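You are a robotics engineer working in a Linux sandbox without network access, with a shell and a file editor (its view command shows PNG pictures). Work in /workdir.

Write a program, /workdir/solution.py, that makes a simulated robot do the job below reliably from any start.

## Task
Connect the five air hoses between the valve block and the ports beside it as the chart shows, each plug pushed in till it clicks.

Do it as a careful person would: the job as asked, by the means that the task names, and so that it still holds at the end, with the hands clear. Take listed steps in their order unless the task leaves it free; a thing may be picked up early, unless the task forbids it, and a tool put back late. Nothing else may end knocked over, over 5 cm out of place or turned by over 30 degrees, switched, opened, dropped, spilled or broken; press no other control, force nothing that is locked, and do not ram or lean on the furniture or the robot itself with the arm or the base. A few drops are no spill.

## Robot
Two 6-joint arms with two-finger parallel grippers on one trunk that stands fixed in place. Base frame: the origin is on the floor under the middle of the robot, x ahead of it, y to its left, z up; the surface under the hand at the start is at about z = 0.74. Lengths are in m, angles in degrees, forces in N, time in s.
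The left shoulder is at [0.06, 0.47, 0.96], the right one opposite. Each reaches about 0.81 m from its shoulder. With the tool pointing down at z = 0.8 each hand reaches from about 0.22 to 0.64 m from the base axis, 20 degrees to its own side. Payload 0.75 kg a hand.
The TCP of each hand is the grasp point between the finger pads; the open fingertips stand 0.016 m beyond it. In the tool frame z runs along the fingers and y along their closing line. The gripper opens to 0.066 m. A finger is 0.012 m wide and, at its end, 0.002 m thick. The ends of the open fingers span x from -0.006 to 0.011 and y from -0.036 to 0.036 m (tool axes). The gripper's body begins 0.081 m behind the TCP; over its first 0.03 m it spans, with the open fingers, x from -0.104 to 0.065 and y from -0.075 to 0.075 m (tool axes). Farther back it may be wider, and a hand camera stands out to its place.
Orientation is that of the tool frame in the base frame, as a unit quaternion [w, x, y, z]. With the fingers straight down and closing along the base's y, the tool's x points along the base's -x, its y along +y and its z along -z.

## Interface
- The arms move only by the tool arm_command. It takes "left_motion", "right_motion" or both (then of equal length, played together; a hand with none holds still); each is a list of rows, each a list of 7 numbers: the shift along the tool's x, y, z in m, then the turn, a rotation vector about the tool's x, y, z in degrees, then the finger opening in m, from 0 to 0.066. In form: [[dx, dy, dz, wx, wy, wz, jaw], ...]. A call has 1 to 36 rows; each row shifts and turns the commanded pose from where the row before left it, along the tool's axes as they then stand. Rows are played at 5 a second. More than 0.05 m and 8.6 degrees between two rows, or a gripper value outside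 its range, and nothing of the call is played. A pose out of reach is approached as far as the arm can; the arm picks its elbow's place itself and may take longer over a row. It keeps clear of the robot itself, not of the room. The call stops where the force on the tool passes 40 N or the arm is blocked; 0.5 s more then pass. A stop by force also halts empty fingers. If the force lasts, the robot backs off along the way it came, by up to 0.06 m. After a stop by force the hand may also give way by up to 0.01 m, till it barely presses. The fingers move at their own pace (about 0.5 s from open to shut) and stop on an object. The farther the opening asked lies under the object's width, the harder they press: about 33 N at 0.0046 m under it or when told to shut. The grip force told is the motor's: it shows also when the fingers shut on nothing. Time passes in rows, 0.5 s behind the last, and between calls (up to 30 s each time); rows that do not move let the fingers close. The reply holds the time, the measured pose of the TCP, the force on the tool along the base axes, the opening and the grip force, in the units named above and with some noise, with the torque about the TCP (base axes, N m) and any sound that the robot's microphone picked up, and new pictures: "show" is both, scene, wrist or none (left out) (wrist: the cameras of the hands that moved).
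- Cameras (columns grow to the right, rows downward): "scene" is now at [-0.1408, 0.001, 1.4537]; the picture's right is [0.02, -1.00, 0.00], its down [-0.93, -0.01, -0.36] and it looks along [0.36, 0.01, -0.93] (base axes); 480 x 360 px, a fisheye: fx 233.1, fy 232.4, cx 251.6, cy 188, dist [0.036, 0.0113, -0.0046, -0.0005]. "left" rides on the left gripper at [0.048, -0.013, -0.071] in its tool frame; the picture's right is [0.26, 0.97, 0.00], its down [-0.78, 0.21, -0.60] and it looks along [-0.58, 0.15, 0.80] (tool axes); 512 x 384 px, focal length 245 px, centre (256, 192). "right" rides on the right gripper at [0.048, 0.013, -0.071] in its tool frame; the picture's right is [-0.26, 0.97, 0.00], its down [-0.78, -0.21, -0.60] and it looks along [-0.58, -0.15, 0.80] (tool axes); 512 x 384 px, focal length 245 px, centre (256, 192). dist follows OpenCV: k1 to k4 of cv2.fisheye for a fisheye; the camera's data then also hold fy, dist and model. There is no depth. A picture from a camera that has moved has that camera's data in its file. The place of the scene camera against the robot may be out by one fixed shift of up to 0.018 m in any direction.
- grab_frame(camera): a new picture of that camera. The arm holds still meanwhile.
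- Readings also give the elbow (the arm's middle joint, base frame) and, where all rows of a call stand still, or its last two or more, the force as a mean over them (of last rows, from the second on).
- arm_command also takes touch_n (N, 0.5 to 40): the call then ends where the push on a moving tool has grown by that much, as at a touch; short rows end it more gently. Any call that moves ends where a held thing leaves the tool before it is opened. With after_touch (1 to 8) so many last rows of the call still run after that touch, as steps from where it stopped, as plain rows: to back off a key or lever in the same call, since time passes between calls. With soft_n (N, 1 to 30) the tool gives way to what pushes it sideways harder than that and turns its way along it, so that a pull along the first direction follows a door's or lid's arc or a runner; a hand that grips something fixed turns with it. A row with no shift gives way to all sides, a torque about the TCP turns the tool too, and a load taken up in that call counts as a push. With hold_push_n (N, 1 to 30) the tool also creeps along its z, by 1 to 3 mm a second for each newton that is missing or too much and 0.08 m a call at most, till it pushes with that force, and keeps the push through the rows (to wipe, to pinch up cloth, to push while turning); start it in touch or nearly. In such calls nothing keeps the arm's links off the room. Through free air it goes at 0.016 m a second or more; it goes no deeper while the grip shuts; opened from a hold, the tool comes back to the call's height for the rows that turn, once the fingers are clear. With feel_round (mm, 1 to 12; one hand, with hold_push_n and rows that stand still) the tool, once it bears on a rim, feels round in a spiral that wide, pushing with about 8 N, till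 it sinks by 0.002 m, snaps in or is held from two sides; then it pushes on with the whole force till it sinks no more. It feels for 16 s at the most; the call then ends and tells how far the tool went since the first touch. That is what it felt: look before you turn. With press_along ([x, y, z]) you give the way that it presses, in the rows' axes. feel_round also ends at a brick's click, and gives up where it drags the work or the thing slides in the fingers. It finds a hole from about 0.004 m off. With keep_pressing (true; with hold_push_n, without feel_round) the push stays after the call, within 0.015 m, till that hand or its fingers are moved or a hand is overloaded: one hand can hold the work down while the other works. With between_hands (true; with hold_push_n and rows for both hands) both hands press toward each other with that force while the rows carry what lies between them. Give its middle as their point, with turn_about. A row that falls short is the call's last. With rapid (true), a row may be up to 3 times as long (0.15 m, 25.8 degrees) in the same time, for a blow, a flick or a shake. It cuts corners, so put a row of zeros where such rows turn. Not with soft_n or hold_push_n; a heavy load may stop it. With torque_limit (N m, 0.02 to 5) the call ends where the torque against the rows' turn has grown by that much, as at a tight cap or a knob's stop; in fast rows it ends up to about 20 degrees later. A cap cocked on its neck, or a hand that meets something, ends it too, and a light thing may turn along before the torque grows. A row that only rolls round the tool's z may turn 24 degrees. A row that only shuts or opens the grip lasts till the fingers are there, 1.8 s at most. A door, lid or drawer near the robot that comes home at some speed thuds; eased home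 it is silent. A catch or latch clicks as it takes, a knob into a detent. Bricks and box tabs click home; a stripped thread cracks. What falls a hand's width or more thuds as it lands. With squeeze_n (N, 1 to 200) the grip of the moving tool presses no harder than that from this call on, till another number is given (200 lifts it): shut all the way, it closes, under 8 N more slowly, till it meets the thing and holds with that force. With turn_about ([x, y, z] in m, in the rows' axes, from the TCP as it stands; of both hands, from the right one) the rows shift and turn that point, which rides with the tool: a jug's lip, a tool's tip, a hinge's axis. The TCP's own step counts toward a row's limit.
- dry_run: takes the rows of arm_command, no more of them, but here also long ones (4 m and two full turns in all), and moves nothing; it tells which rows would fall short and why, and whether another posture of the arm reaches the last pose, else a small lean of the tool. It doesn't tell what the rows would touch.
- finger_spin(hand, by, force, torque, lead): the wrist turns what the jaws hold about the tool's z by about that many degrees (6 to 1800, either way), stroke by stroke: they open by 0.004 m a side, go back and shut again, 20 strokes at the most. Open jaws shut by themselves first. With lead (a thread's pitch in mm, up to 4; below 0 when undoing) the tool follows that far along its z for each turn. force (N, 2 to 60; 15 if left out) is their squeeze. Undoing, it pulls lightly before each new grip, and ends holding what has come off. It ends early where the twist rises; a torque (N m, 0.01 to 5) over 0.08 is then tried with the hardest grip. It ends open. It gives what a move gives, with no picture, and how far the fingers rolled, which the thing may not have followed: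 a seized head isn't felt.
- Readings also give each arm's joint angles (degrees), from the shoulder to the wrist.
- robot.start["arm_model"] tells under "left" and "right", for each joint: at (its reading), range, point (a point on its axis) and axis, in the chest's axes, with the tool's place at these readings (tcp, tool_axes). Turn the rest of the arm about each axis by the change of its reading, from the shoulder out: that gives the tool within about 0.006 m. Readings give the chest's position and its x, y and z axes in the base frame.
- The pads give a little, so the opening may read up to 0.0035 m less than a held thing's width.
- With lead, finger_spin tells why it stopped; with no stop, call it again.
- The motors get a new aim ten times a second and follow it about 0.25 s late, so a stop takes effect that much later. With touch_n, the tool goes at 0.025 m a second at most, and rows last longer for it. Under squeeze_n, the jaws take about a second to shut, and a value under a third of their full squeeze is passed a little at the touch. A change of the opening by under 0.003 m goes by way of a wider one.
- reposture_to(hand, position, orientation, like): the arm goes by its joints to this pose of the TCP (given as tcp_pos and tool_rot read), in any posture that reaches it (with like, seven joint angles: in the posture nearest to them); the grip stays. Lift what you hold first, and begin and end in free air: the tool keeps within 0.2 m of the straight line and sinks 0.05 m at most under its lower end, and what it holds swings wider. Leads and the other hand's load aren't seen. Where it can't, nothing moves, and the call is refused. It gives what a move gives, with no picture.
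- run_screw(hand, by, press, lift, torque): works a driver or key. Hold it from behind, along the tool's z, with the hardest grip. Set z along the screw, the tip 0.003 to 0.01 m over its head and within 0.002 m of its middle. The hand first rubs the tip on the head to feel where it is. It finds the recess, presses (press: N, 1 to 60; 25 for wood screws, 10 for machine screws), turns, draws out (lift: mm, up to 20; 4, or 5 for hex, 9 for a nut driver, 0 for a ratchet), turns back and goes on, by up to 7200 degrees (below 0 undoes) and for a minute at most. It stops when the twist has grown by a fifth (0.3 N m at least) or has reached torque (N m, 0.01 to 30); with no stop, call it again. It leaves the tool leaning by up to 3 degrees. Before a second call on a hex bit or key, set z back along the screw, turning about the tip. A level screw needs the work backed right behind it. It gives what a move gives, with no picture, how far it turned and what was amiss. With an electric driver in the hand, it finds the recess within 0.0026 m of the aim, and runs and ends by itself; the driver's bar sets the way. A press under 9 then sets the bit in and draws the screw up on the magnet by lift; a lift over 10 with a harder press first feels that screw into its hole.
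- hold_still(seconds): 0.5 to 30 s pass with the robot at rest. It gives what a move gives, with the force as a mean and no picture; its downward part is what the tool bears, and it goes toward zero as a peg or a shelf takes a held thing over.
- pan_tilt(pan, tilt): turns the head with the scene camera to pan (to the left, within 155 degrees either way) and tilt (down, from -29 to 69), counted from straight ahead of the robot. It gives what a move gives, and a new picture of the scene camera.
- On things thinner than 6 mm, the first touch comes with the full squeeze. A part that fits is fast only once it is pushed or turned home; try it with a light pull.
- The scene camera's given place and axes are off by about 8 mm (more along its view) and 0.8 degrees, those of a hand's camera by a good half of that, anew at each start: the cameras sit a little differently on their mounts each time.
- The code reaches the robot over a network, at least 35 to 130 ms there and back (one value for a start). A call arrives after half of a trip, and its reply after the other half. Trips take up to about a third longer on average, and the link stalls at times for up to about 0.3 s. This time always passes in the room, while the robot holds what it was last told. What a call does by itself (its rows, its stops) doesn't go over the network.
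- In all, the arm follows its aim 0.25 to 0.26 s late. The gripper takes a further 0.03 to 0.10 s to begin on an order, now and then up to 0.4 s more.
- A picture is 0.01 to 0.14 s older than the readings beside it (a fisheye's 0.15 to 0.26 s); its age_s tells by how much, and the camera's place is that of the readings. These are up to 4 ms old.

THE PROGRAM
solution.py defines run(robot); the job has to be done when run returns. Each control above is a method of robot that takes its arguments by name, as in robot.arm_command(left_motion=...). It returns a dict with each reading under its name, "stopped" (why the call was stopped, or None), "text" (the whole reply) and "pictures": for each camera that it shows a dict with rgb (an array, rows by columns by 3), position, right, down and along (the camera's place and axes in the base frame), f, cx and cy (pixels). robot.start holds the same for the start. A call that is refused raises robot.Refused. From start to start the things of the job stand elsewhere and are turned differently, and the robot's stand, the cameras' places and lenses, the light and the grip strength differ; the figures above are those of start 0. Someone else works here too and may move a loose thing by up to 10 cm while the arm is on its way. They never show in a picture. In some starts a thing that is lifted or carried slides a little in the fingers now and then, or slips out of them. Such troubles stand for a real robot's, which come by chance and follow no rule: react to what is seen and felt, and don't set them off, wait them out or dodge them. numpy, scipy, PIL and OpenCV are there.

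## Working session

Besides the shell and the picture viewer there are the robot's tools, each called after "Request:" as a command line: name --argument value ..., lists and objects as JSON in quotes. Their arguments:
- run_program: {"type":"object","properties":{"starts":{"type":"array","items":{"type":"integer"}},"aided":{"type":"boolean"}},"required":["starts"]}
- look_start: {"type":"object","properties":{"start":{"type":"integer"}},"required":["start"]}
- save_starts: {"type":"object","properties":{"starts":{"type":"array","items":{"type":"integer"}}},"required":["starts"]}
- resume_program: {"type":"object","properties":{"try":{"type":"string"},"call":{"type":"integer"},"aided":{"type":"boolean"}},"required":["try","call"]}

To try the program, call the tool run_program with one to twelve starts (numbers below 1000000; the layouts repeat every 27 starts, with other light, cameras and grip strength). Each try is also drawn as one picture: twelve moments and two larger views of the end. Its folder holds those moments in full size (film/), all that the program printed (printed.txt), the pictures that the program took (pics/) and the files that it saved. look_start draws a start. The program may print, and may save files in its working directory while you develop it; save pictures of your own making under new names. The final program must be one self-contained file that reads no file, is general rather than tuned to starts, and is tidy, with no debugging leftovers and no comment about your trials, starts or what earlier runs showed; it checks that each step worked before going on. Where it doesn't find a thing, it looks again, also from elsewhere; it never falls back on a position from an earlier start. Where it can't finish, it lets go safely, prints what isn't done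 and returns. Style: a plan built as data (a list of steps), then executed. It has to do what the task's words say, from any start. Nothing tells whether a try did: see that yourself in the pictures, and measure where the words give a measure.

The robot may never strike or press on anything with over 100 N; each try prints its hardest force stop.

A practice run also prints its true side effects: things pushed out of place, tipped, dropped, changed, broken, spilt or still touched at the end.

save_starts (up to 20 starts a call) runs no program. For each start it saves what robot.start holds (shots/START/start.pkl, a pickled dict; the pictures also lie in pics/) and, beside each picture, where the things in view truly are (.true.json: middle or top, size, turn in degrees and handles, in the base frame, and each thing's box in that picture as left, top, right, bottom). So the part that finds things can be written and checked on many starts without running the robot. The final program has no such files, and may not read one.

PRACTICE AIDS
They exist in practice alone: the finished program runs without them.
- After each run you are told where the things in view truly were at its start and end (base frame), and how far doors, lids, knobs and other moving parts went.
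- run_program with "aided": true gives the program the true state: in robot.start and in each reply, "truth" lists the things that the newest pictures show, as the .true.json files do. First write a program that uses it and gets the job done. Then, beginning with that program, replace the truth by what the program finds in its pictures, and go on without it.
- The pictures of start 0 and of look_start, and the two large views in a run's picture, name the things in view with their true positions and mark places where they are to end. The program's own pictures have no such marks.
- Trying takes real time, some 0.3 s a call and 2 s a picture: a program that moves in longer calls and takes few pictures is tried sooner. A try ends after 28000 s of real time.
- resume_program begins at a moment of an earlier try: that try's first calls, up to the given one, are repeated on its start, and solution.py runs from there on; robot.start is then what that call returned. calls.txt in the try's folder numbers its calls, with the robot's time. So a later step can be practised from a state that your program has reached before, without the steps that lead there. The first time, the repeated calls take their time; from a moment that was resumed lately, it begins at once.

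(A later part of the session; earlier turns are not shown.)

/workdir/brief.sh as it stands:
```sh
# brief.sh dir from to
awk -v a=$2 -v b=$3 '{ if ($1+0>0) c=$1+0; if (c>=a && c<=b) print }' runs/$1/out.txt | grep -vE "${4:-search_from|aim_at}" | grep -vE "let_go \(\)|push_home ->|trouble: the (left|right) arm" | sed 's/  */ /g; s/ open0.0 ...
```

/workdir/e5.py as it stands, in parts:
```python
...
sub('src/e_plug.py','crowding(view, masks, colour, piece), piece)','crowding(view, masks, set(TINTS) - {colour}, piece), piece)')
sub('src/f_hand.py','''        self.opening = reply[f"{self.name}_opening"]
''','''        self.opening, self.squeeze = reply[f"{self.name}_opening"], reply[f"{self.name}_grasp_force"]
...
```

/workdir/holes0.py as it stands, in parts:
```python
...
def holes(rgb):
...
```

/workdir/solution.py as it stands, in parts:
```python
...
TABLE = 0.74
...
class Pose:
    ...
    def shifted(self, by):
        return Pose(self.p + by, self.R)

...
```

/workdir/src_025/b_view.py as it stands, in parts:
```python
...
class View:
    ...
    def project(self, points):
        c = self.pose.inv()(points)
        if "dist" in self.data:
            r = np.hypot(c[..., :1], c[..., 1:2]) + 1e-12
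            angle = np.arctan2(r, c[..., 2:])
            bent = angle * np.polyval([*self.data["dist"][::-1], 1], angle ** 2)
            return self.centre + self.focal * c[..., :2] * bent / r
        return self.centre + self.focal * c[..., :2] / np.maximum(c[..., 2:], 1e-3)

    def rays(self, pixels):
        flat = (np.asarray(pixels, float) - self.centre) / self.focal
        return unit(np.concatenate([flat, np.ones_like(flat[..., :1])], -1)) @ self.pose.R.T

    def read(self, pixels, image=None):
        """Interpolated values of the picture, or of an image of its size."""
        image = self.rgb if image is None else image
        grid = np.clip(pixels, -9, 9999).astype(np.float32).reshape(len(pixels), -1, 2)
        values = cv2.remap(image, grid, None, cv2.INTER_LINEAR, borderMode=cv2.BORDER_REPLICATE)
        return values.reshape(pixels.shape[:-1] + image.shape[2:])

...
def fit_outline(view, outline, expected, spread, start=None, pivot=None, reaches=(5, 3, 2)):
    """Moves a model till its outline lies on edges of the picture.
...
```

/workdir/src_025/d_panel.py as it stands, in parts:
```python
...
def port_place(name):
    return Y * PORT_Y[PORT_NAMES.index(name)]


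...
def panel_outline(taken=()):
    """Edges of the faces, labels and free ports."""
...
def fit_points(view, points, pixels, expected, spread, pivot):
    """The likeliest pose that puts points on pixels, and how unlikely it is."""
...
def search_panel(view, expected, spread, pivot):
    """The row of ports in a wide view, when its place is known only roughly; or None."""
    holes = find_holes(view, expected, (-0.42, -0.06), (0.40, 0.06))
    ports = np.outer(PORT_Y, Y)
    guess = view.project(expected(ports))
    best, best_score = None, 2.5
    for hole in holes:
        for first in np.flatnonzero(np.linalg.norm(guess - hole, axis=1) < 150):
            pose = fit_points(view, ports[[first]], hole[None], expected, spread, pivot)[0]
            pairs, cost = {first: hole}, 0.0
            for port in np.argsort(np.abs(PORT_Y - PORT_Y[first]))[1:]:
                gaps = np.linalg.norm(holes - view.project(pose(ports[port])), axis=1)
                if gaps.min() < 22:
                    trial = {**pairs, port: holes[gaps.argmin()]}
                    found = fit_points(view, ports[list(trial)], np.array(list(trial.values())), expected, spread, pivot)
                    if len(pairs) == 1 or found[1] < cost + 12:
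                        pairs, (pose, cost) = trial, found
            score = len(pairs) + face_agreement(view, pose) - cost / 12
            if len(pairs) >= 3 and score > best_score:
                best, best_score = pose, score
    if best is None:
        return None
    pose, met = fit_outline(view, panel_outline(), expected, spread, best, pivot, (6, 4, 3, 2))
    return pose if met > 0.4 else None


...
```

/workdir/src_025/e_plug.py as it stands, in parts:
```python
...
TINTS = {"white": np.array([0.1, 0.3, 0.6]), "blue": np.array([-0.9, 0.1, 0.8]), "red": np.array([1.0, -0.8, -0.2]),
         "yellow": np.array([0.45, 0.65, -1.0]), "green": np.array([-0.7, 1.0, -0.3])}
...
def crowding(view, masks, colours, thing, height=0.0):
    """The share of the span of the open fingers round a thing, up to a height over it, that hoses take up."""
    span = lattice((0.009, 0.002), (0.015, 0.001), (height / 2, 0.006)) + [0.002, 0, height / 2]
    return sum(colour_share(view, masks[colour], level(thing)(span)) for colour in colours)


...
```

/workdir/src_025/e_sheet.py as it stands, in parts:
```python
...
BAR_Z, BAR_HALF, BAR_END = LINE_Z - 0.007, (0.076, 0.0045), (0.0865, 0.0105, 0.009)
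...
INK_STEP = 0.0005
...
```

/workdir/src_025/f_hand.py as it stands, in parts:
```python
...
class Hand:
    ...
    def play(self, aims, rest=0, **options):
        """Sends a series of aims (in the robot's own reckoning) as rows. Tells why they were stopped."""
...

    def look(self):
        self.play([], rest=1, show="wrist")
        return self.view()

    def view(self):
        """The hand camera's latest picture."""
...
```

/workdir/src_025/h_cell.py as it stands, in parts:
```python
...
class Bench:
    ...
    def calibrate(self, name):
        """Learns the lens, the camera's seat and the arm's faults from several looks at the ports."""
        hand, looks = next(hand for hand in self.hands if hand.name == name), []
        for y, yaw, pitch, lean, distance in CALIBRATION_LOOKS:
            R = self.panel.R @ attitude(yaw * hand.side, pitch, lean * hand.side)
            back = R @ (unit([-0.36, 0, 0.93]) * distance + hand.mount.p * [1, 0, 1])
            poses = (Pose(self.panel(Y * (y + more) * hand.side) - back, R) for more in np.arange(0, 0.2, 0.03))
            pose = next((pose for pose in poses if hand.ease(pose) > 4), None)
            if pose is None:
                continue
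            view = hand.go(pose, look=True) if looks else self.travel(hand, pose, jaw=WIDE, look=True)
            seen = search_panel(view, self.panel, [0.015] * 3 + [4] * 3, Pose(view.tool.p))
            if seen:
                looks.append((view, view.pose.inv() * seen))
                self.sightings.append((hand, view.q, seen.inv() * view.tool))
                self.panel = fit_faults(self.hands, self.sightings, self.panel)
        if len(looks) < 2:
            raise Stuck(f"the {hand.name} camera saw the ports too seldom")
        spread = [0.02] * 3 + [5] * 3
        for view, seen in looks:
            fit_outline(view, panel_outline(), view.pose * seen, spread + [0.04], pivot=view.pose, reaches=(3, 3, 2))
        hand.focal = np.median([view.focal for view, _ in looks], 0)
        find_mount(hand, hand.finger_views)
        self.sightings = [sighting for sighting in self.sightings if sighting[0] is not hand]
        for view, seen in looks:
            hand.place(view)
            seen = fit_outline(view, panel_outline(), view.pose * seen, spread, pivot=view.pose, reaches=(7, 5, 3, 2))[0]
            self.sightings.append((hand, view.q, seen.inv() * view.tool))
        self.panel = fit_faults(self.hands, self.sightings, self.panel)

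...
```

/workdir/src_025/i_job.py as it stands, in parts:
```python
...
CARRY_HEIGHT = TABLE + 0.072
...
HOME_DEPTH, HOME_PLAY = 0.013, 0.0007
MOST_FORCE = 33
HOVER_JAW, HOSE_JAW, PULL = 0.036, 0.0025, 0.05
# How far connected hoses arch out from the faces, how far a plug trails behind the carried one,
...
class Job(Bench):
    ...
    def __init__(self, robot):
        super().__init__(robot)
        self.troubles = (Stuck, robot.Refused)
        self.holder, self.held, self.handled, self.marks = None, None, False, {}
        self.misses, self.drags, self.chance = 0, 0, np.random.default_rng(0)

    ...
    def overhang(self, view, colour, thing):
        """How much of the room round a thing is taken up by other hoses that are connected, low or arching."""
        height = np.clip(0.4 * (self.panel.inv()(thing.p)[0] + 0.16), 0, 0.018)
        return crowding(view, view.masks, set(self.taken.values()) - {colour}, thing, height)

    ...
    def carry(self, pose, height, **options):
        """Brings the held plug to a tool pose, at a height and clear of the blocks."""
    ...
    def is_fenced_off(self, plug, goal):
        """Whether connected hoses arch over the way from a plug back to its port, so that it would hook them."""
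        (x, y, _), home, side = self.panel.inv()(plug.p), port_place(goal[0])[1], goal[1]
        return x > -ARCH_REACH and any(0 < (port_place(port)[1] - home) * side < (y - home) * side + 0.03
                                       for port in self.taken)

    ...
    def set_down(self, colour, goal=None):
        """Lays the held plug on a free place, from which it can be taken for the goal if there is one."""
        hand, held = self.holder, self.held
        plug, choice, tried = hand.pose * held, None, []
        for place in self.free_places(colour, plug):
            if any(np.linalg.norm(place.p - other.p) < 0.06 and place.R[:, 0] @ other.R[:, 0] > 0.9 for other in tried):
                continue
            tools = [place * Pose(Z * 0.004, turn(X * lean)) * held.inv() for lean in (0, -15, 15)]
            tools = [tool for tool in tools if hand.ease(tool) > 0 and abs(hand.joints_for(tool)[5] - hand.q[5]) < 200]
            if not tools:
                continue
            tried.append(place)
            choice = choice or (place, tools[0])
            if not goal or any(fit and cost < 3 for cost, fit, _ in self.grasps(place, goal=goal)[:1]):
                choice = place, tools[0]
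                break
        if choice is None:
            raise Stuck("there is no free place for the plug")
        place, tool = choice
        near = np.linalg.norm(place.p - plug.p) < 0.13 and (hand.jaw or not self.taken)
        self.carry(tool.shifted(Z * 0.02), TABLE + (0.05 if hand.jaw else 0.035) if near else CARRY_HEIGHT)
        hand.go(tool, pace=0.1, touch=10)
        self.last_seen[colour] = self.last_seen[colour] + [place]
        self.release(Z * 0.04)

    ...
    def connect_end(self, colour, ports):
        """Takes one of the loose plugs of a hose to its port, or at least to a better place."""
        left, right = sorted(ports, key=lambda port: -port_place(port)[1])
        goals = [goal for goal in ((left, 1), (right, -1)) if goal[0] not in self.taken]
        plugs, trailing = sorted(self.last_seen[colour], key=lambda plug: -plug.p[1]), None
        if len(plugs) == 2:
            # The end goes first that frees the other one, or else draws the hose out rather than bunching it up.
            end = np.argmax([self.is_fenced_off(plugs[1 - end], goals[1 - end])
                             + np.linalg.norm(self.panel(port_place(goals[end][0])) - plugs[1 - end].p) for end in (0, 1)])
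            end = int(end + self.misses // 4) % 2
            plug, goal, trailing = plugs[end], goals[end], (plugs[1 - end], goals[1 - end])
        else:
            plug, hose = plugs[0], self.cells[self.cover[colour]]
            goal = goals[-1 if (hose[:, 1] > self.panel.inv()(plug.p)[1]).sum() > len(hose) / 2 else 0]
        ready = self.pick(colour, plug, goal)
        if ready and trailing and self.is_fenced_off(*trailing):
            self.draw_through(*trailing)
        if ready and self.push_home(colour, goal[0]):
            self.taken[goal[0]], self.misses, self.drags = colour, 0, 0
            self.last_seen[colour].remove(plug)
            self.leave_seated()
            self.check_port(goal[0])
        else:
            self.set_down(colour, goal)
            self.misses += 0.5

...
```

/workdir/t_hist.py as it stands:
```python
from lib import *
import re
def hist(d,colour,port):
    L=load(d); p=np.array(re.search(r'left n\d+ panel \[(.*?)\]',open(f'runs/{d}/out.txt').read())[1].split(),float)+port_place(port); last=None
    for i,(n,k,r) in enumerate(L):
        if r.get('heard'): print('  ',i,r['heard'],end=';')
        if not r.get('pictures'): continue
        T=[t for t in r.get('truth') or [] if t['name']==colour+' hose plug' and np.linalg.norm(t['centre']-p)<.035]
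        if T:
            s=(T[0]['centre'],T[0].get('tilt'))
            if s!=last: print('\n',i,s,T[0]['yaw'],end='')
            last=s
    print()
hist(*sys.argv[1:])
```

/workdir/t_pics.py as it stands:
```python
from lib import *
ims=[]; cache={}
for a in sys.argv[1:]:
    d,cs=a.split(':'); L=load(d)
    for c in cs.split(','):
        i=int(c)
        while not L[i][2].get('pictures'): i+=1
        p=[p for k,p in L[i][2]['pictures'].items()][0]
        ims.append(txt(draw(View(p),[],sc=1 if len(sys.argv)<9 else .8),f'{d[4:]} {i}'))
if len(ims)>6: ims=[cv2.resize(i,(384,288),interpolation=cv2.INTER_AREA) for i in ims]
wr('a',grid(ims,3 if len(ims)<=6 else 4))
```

```bash
cd /workdir && sh brief.sh 025_start11 440 530 "aim_at" 170 | tail -42; python t_hist.py 025_start11 white 1 | cut -c1-200 | tail -6; python t_pics.py 025_start11:479,482,483,489,496,498,505,506
```

```text
 441 search_from -> (-0.2 -0.16) y0.87<-170 -175 7.3 h-140 t-0>
 441 pick (yellow <-170 -175 7.3 h-140 t-0> (EJECT -1))
 441 choose -> (True G(r f0 p22 l-16 j29 room30 ease7))
 443 spot_plug -> <-176 -175 8.7 h-134 t-1> crowd0.00 err[-9.3 -2.7 -3.4] 3 tilt88
 443 choose -> (False G(r f0 p22 l-12 j29 room30 ease6))
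 443 slide_for -> SLIDE
 451 pick -> True held[7.5 0.1 7.9] p22 met0.68 err[-4.2 -2. -0. ] 0 tilt89
 451 draw_through (<-193 183 7.2 h106 t-0> (4 1))
 452 push_home (yellow EJECT)
 472 feed -> True -12.3,0.3,-0.3 -10.4,-0.3,-0.8 -7.4,0.3,-0.6 -4.5,-0.3,-0.4 -1.1,0.2,1.2 1.4,-0.0,0.6 3.1,-0.1,0.5 5.2,-0.1,0.5 5.7,-0.0,0.5 7.1,0.0,0.3P2 7.9,0.1,0.1P2
 478 search_from -> (-0.2 0.155) y0.87<-139 -4 7.2 h104 t4> y0.58<-137 -13 7.6 h104 t0> y0.63<-141 2 8.3 h106 t1>
 478 pick (yellow <-139 -4 7.2 h104 t4> (4 1))
 478 choose -> (True G(r f0 p22 l0 j29 room34 ease23))
 480 spot_plug -> <-138 -5 10.2 h105 t-0> crowd0.08 err[-3.3 -2.6 -0.9] -1 tilt90
 480 choose -> (False G(r f0 p22 l0 j29 room40 ease23))
 480 is_covered -> COVERED
 480 pick_by_hose (yellow <-138 -5 10.2 h105 t-0>)
 482 choose -> (<-121 -59 6.0 h105 t0>)
 482 choose -> (False G(r f0 p0 l0 j19 room40 ease23))
 483 spot_hose -> <-122 -59 6.0 h105 t0>
 483 choose -> (False G(r f0 p0 l0 j19 room40 ease23))
 485 go -> False off[-1.1 0.6 3.2] 0 F[-4.2 -4.6 6.8] open0.0195
 489 close_on -> open0.0036
 490 pick -> False held[-53.8 2.1 6. ] p0 met0.6 open0.0036 err[-15.8 24.3 20. ] -14 tilt65
 490 set_down (yellow (4 1))
 491 go -> off[58.1 -8.6 12.1] 6 F[28.8 5.2 0.9] open0.0047 q[ 54. 27. 109. -2. 39. 45.] want[ 61. 28. 110. -0. 41. 47.]
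 trouble: the hose is caught
 492 go -> False off[ 7.5 -0.1 0.7] 1 F[7. 2.4 1.5] open0.0036
 493 go -> False off[4.7 0.3 1.7] 1 F[6.9 3.4 2.7] open0.0036
 497 search_from -> (-0.2 0) y0.86<-167 -8 7.3 h75 t-1>
 497 pick (yellow <-167 -8 7.3 h75 t-1> (4 1))
 497 choose -> (True G(r f0 p22 l0 j29 room71 ease13))
 498 spot_plug -> <-167 -9 14.1 h71 t-9> crowd0.00 err[-4.3 -5.8 1.6] -2 tilt86
 498 choose -> (False G(r f0 p22 l0 j29 room73 ease25))
 498 slide_for -> SLIDE
 505 pick -> True held[ 0.2 0.2 11.5] p18 met0.52 open0.0163 err[-2. -2.5 -2.4] -3 tilt84
 505 push_home (yellow 4)
 527 feed -> False -15.2,-1.2,-2.1 -14.4,-0.9,-1.9 -12.1,-1.1,-1.1 -10.8,-0.9,-1.5 -10.6,-1.9,-3.0 -9.0,-2.1,-2.0 -7.9,-2.3,-2.7 -6.8,-1.9,-3.0 -3.9,0.3,0.4 -1.5,-1.8,-1.
   167 snap;   199 snap;   234 snap;   266 snap;   303 snap;
 329 ([0.474, 0.021, 0.784], 91) -89.0   343 snap;
 350 ([0.499, 0.021, 0.784], 92) -88.0   380 snap;   431 snap;
 453 ([0.499, 0.02, 0.785], 91) -88.0   470 snap;
 497 ([0.492, 0.019, 0.785], 90) -87.0   552 snap;
 578 ([0.499, 0.02, 0.785], 90) -89.0
```

View /workdir/v/a.png

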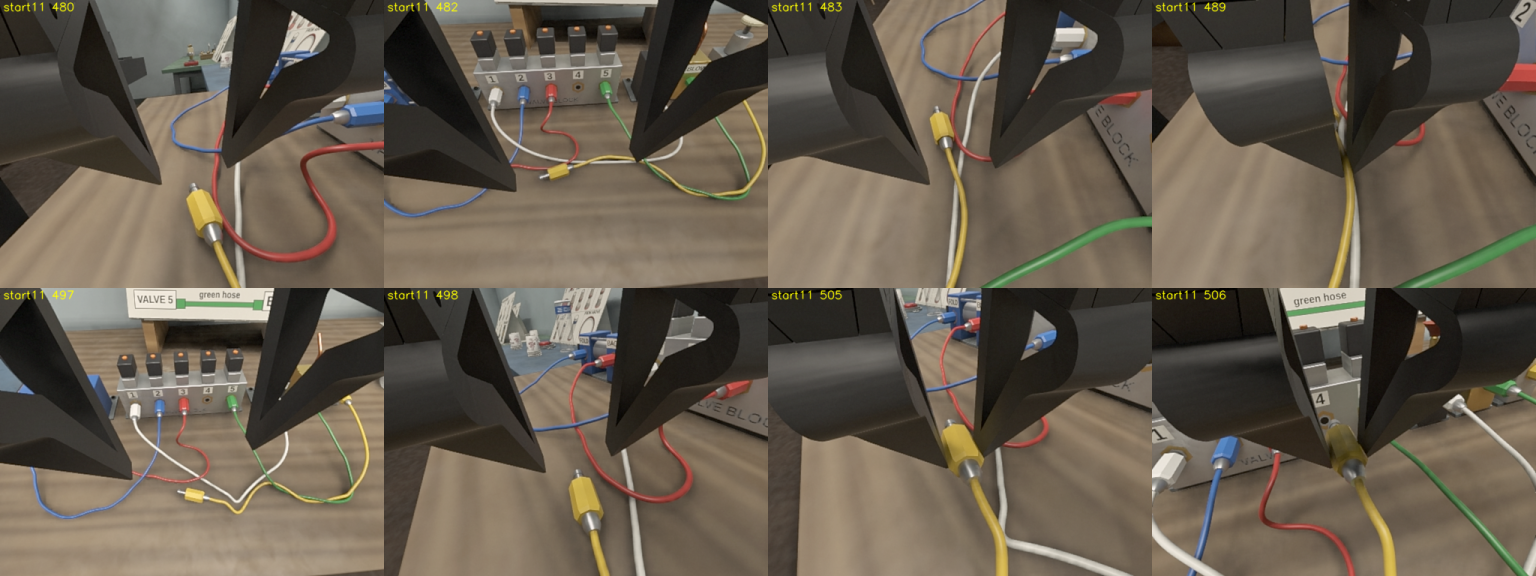

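```bash
cd /workdir && cat src/*.py > /tmp/all.py && python - <<'E'
import re,ast
s=open('/tmp/all.py').read(); t=ast.parse(s)
names=set()
for n in ast.walk(t):
    if isinstance(n,(ast.FunctionDef,ast.ClassDef)): names.add(n.name)
    if isinstance(n,ast.Name) and isinstance(n.ctx,ast.Store) and n.id.isupper(): names.add(n.id)
    if isinstance(n,ast.Attribute) and isinstance(n.ctx,ast.Store): names.add(n.attr)
used=set()
for n in ast.walk(t):
    if isinstance(n,ast.Name) and isinstance(n.ctx,ast.Load): used.add(n.id)
    if isinstance(n,ast.Attribute) and isinstance(n.ctx,ast.Load): used.add(n.attr)
print(sorted(names-used))
E
grep -n "\.look(\|self.data\|\.data\b" src/*.py; awk 'length>120{print FILENAME":"FNR": "$0}' src/*.py
```

```text
['__call__', '__mul__', 'calibrate', 'check_ports', 'clear_front', 'connect', 'find_panel', 'rays', 'read_chart']
src/b_view.py:12:        self.data = picture
src/b_view.py:23:        if "dist" in self.data:
src/b_view.py:26:            bent = angle * np.polyval([*self.data["dist"][::-1], 1], angle ** 2)
src/d_panel.py:104:                     found = fit_points(view, ports[list(trial)], np.array(list(trial.values())), expected, spread, pivot)
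src/e_plug.py:41:             depth = np.array([[cv2.pointPolygonTest(shape, tuple(pixel), True) for pixel in pixels] for shape in shapes])
src/e_sheet.py:32:     gaps = np.array([[0, side * y, z + up] for z in BAR_Z for side in (1, -1) for y, up in ((0.105, -0.005), (0.05, -0.013))])
src/e_sheet.py:58:     up, left = np.mgrid[height / 2 + 0.005:-height / 2 - 0.005:-INK_STEP, width / 2 + 0.006:-width / 2 - 0.006:-INK_STEP]
src/g_cal.py:28:         gaps = np.array([hand.pose_at(q).gap_to(row * tool) for hand, q, tool in sightings]) / ([0.0015] * 3 + [0.4] * 3)
src/g_room.py:13: FINGER_SECTIONS = np.array([[0.0156, -0.0026, 0.0078, 0.002], [-0.002, -0.009, 0.011, 0.010], [-0.02, -0.016, 0.0142, 0.018],
src/g_room.py:14:                             [-0.032, -0.02, 0.019, 0.023], [-0.043, -0.022, 0.0235, 0.027], [-0.06, -0.026, 0.0235, 0.03]])
src/g_room.py:22:                      for x, y in ((low, thick), (high, thick), ((low + high) / 2, thick), (low, 0)) for side in (1, -1)])
src/h_cell.py:13: CHART_STATIONS = [(x, y + aside, height) for x, aside, height in ((-0.22, 0, 0.24), (-0.15, 0, 0.21), (-0.19, 0.04, 0.23))
src/h_cell.py:110:             seen = fit_outline(view, panel_outline(), view.pose * seen, spread, pivot=view.pose, reaches=(7, 5, 3, 2))[0]
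src/h_cell.py:204:                 found[colour] = sorted(others + [max(rivals + [(quality, plug)], key=lambda fit: fit[0])], key=lambda fit: -fit[0])
src/h_cell.py:206:             if all(sum(quality > sure for quality, _ in found[colour]) >= self.loose_count(colour) for colour in colours):
src/i_job.py:141:         crossed = crowding(view, view.masks, set(TINTS) - {colour}, nose) > 0.15 or self.overhang(view, colour, nose) > 0.04
src/i_job.py:372:                              + np.linalg.norm(self.panel(port_place(goals[end][0])) - plugs[1 - end].p) for end in (0, 1)])
```

```bash
cd /workdir && diff -rq src src_025; python - <<'E'
def sub(f,a,b):
    f='src/'+f; s=open(f).read(); assert s.count(a)==1,(s.count(a),a); open(f,'w').write(s.replace(a,b))
s=open('src/b_view.py').read()
a=s.index('        if "dist" in self.data'); b=s.index('        return self.centre + self.focal * c[..., :2] / np.maximum')
s=s[:a]+s[b:]
a=s.index('    def rays'); b=s.index('    def read(')
s=s[:a]+s[b:]
s=s.replace("        self.data = picture\n","")
open('src/b_view.py','w').write(s)
sub('f_hand.py','''    def look(self):
        self.play([], rest=1, show="wrist")
        return self.view()

''','')
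sub('d_panel.py','''                    trial = {**pairs, port: holes[gaps.argmin()]}
                    found = fit_points(view, ports[list(trial)], np.array(list(trial.values())), expected, spread, pivot)
                    if len(pairs) == 1 or found[1] < cost + 12:
                        pairs, (pose, cost) = trial, found
''','''                    more = {**pairs, port: holes[gaps.argmin()]}
                    found = fit_points(view, ports[list(more)], np.array(list(more.values())), expected, spread, pivot)
                    if len(pairs) == 1 or found[1] < cost + 12:
                        pairs, (pose, cost) = more, found
''')
sub('e_plug.py',"cv2.pointPolygonTest(shape, tuple(pixel), True) for pixel in pixels]","cv2.pointPolygonTest(shape, tuple(at), True) for at in pixels]")
sub('e_sheet.py',"for z in BAR_Z for side in (1, -1) for y, up in","for z in BAR_Z for side in (1, -1)\n                     for y, up in")
sub('e_sheet.py',"    up, left = np.mgrid[height / 2 + 0.005:-height / 2 - 0.005:-INK_STEP, width / 2 + 0.006:-width / 2 - 0.006:-INK_STEP]\n",
"    high, wide = height / 2 + 0.005, width / 2 + 0.006\n    up, left = np.mgrid[high:-high:-INK_STEP, wide:-wide:-INK_STEP]\n")
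sub('g_cal.py',"for hand, q, tool in sightings]) / ([0.0015] * 3 + [0.4] * 3)\n","for hand, q, tool in sightings])\n        gaps /= [0.0015] * 3 + [0.4] * 3\n")
sub('g_room.py','''FINGER_SECTIONS = np.array([[0.0156, -0.0026, 0.0078, 0.002], [-0.002, -0.009, 0.011, 0.010], [-0.02, -0.016, 0.0142, 0.018],
                            [-0.032, -0.02, 0.019, 0.023], [-0.043, -0.022, 0.0235, 0.027], [-0.06, -0.026, 0.0235, 0.03]])
''','''FINGER_SECTIONS = np.array([[0.0156, -0.0026, 0.0078, 0.002], [-0.002, -0.009, 0.011, 0.010],
                            [-0.02, -0.016, 0.0142, 0.018], [-0.032, -0.02, 0.019, 0.023],
                            [-0.043, -0.022, 0.0235, 0.027], [-0.06, -0.026, 0.0235, 0.03]])
''')
sub('g_room.py',"(low, 0)) for side in (1, -1)])","(low, 0))\n                     for side in (1, -1)])")
sub('h_cell.py',"CHART_STATIONS = [(x, y + aside, height) for x, aside","CHART_STATIONS = [(x, y + aside, height)\n                  for x, aside")
sub('h_cell.py','''        spread = [0.02] * 3 + [5] * 3
        for view, seen in looks:
            fit_outline(view, panel_outline(), view.pose''','''        outline, spread = panel_outline(), [0.02] * 3 + [5] * 3
        for view, seen in looks:
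            fit_outline(view, outline, view.pose''')
sub('h_cell.py',"seen = fit_outline(view, panel_outline(), view.pose","seen = fit_outline(view, outline, view.pose")
sub('h_cell.py','''                found[colour] = sorted(others + [max(rivals + [(quality, plug)], key=lambda fit: fit[0])], key=lambda fit: -fit[0])
''','''                best = max(rivals + [(quality, plug)], key=lambda fit: fit[0])
                found[colour] = sorted(others + [best], key=lambda fit: -fit[0])
''')
sub('h_cell.py',"all(sum(quality > sure for quality, _ in found[colour]) >=","all(sum(fit[0] > sure for fit in found[colour]) >=")
sub('i_job.py','''        crossed = crowding(view, view.masks, set(TINTS) - {colour}, nose) > 0.15 or self.overhang(view, colour, nose) > 0.04
''','''        crossed = (crowding(view, view.masks, set(TINTS) - {colour}, nose) > 0.15
                   or self.overhang(view, colour, nose) > 0.04)
''')
sub('i_job.py','''            end = np.argmax([self.is_fenced_off(plugs[1 - end], goals[1 - end])
                             + np.linalg.norm(self.panel(port_place(goals[end][0])) - plugs[1 - end].p) for end in (0, 1)])
            end = int(end + self.misses // 4) % 2
''','''            merits = [self.is_fenced_off(plugs[1 - end], goals[1 - end])
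                      + np.linalg.norm(self.panel(port_place(goals[end][0])) - plugs[1 - end].p) for end in (0, 1)]
            end = int(np.argmax(merits) + self.misses // 4) % 2
''')
sub('i_job.py','''        self.carry(tool.shifted(Z * 0.02), TABLE + (0.05 if hand.jaw else 0.035) if near else CARRY_HEIGHT)
''','''        height = TABLE + (0.05 if hand.jaw else 0.035) if near else CARRY_HEIGHT
        self.carry(tool.shifted(Z * 0.02), height, touch=MOST_TUG if hand.jaw and self.taken else None)
''')
sub('i_job.py',"MOST_FORCE = 33\n","MOST_FORCE, MOST_TUG = 33, 18\n")
E
awk 'length>120{print FILENAME":"FNR": "$0}' src/*.py; sh mk.sh; python -m py_compile solution.py && python t_ch4.py 025_start2 | cut -c1-150; grep -n "\.data\|rays" lib.py util.py t_v.py t_fin2.py t_pics.py t_hist.py
```

```text
runs/025_start21 1 [('white', '1', 'SUCK'), ('blue', '2', 'FOLD'), ('red', '3', 'BACK'), ('yellow', '4', 'EJECT'), ('green', '5', 'BLOW')]
runs/025_start23 3 [('white', '1', 'SUCK'), ('blue', '2', 'FOLD'), ('red', '3', 'BACK'), ('yellow', '4', 'EJECT'), ('green', '5', 'BLOW')]
runs/025_start26 2 [('white', '1', 'SUCK'), ('blue', '2', 'FOLD'), ('red', '3', 'BACK'), ('yellow', '4', 'EJECT'), ('green', '5', 'BLOW')]
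lib.py:7:    im=(255*(np.asarray(view.data['rgb'])/255.)**gam).astype(np.uint8)
```

```bash
cd /workdir && sed -i "s/view.data\['rgb'\]/view.rgb/" lib.py && python - <<'E'
f='src/i_job.py'; s=open(f).read()
a="        self.troubles = (Stuck, robot.Refused)\n"; assert a in s
s=s.replace(a,"        self.troubles = (Stuck, robot.Refused, ValueError, cv2.error)\n")
open(f,'w').write(s)
E
cat src/*.py > solution.py && python -m py_compile solution.py && cp solution.py final_026.py && wc -l solution.py && grep -nE "open\(|pickle|truth|import " solution.py
```

```text
1786 solution.py
2:from functools import cache
3:from itertools import product
5:import cv2
6:import numpy as np
7:from PIL import Image, ImageDraw, ImageFont
8:from scipy import ndimage as ndi
9:from scipy.optimize import least_squares, linear_sum_assignment
10:from scipy.spatial.transform import Rotation
```

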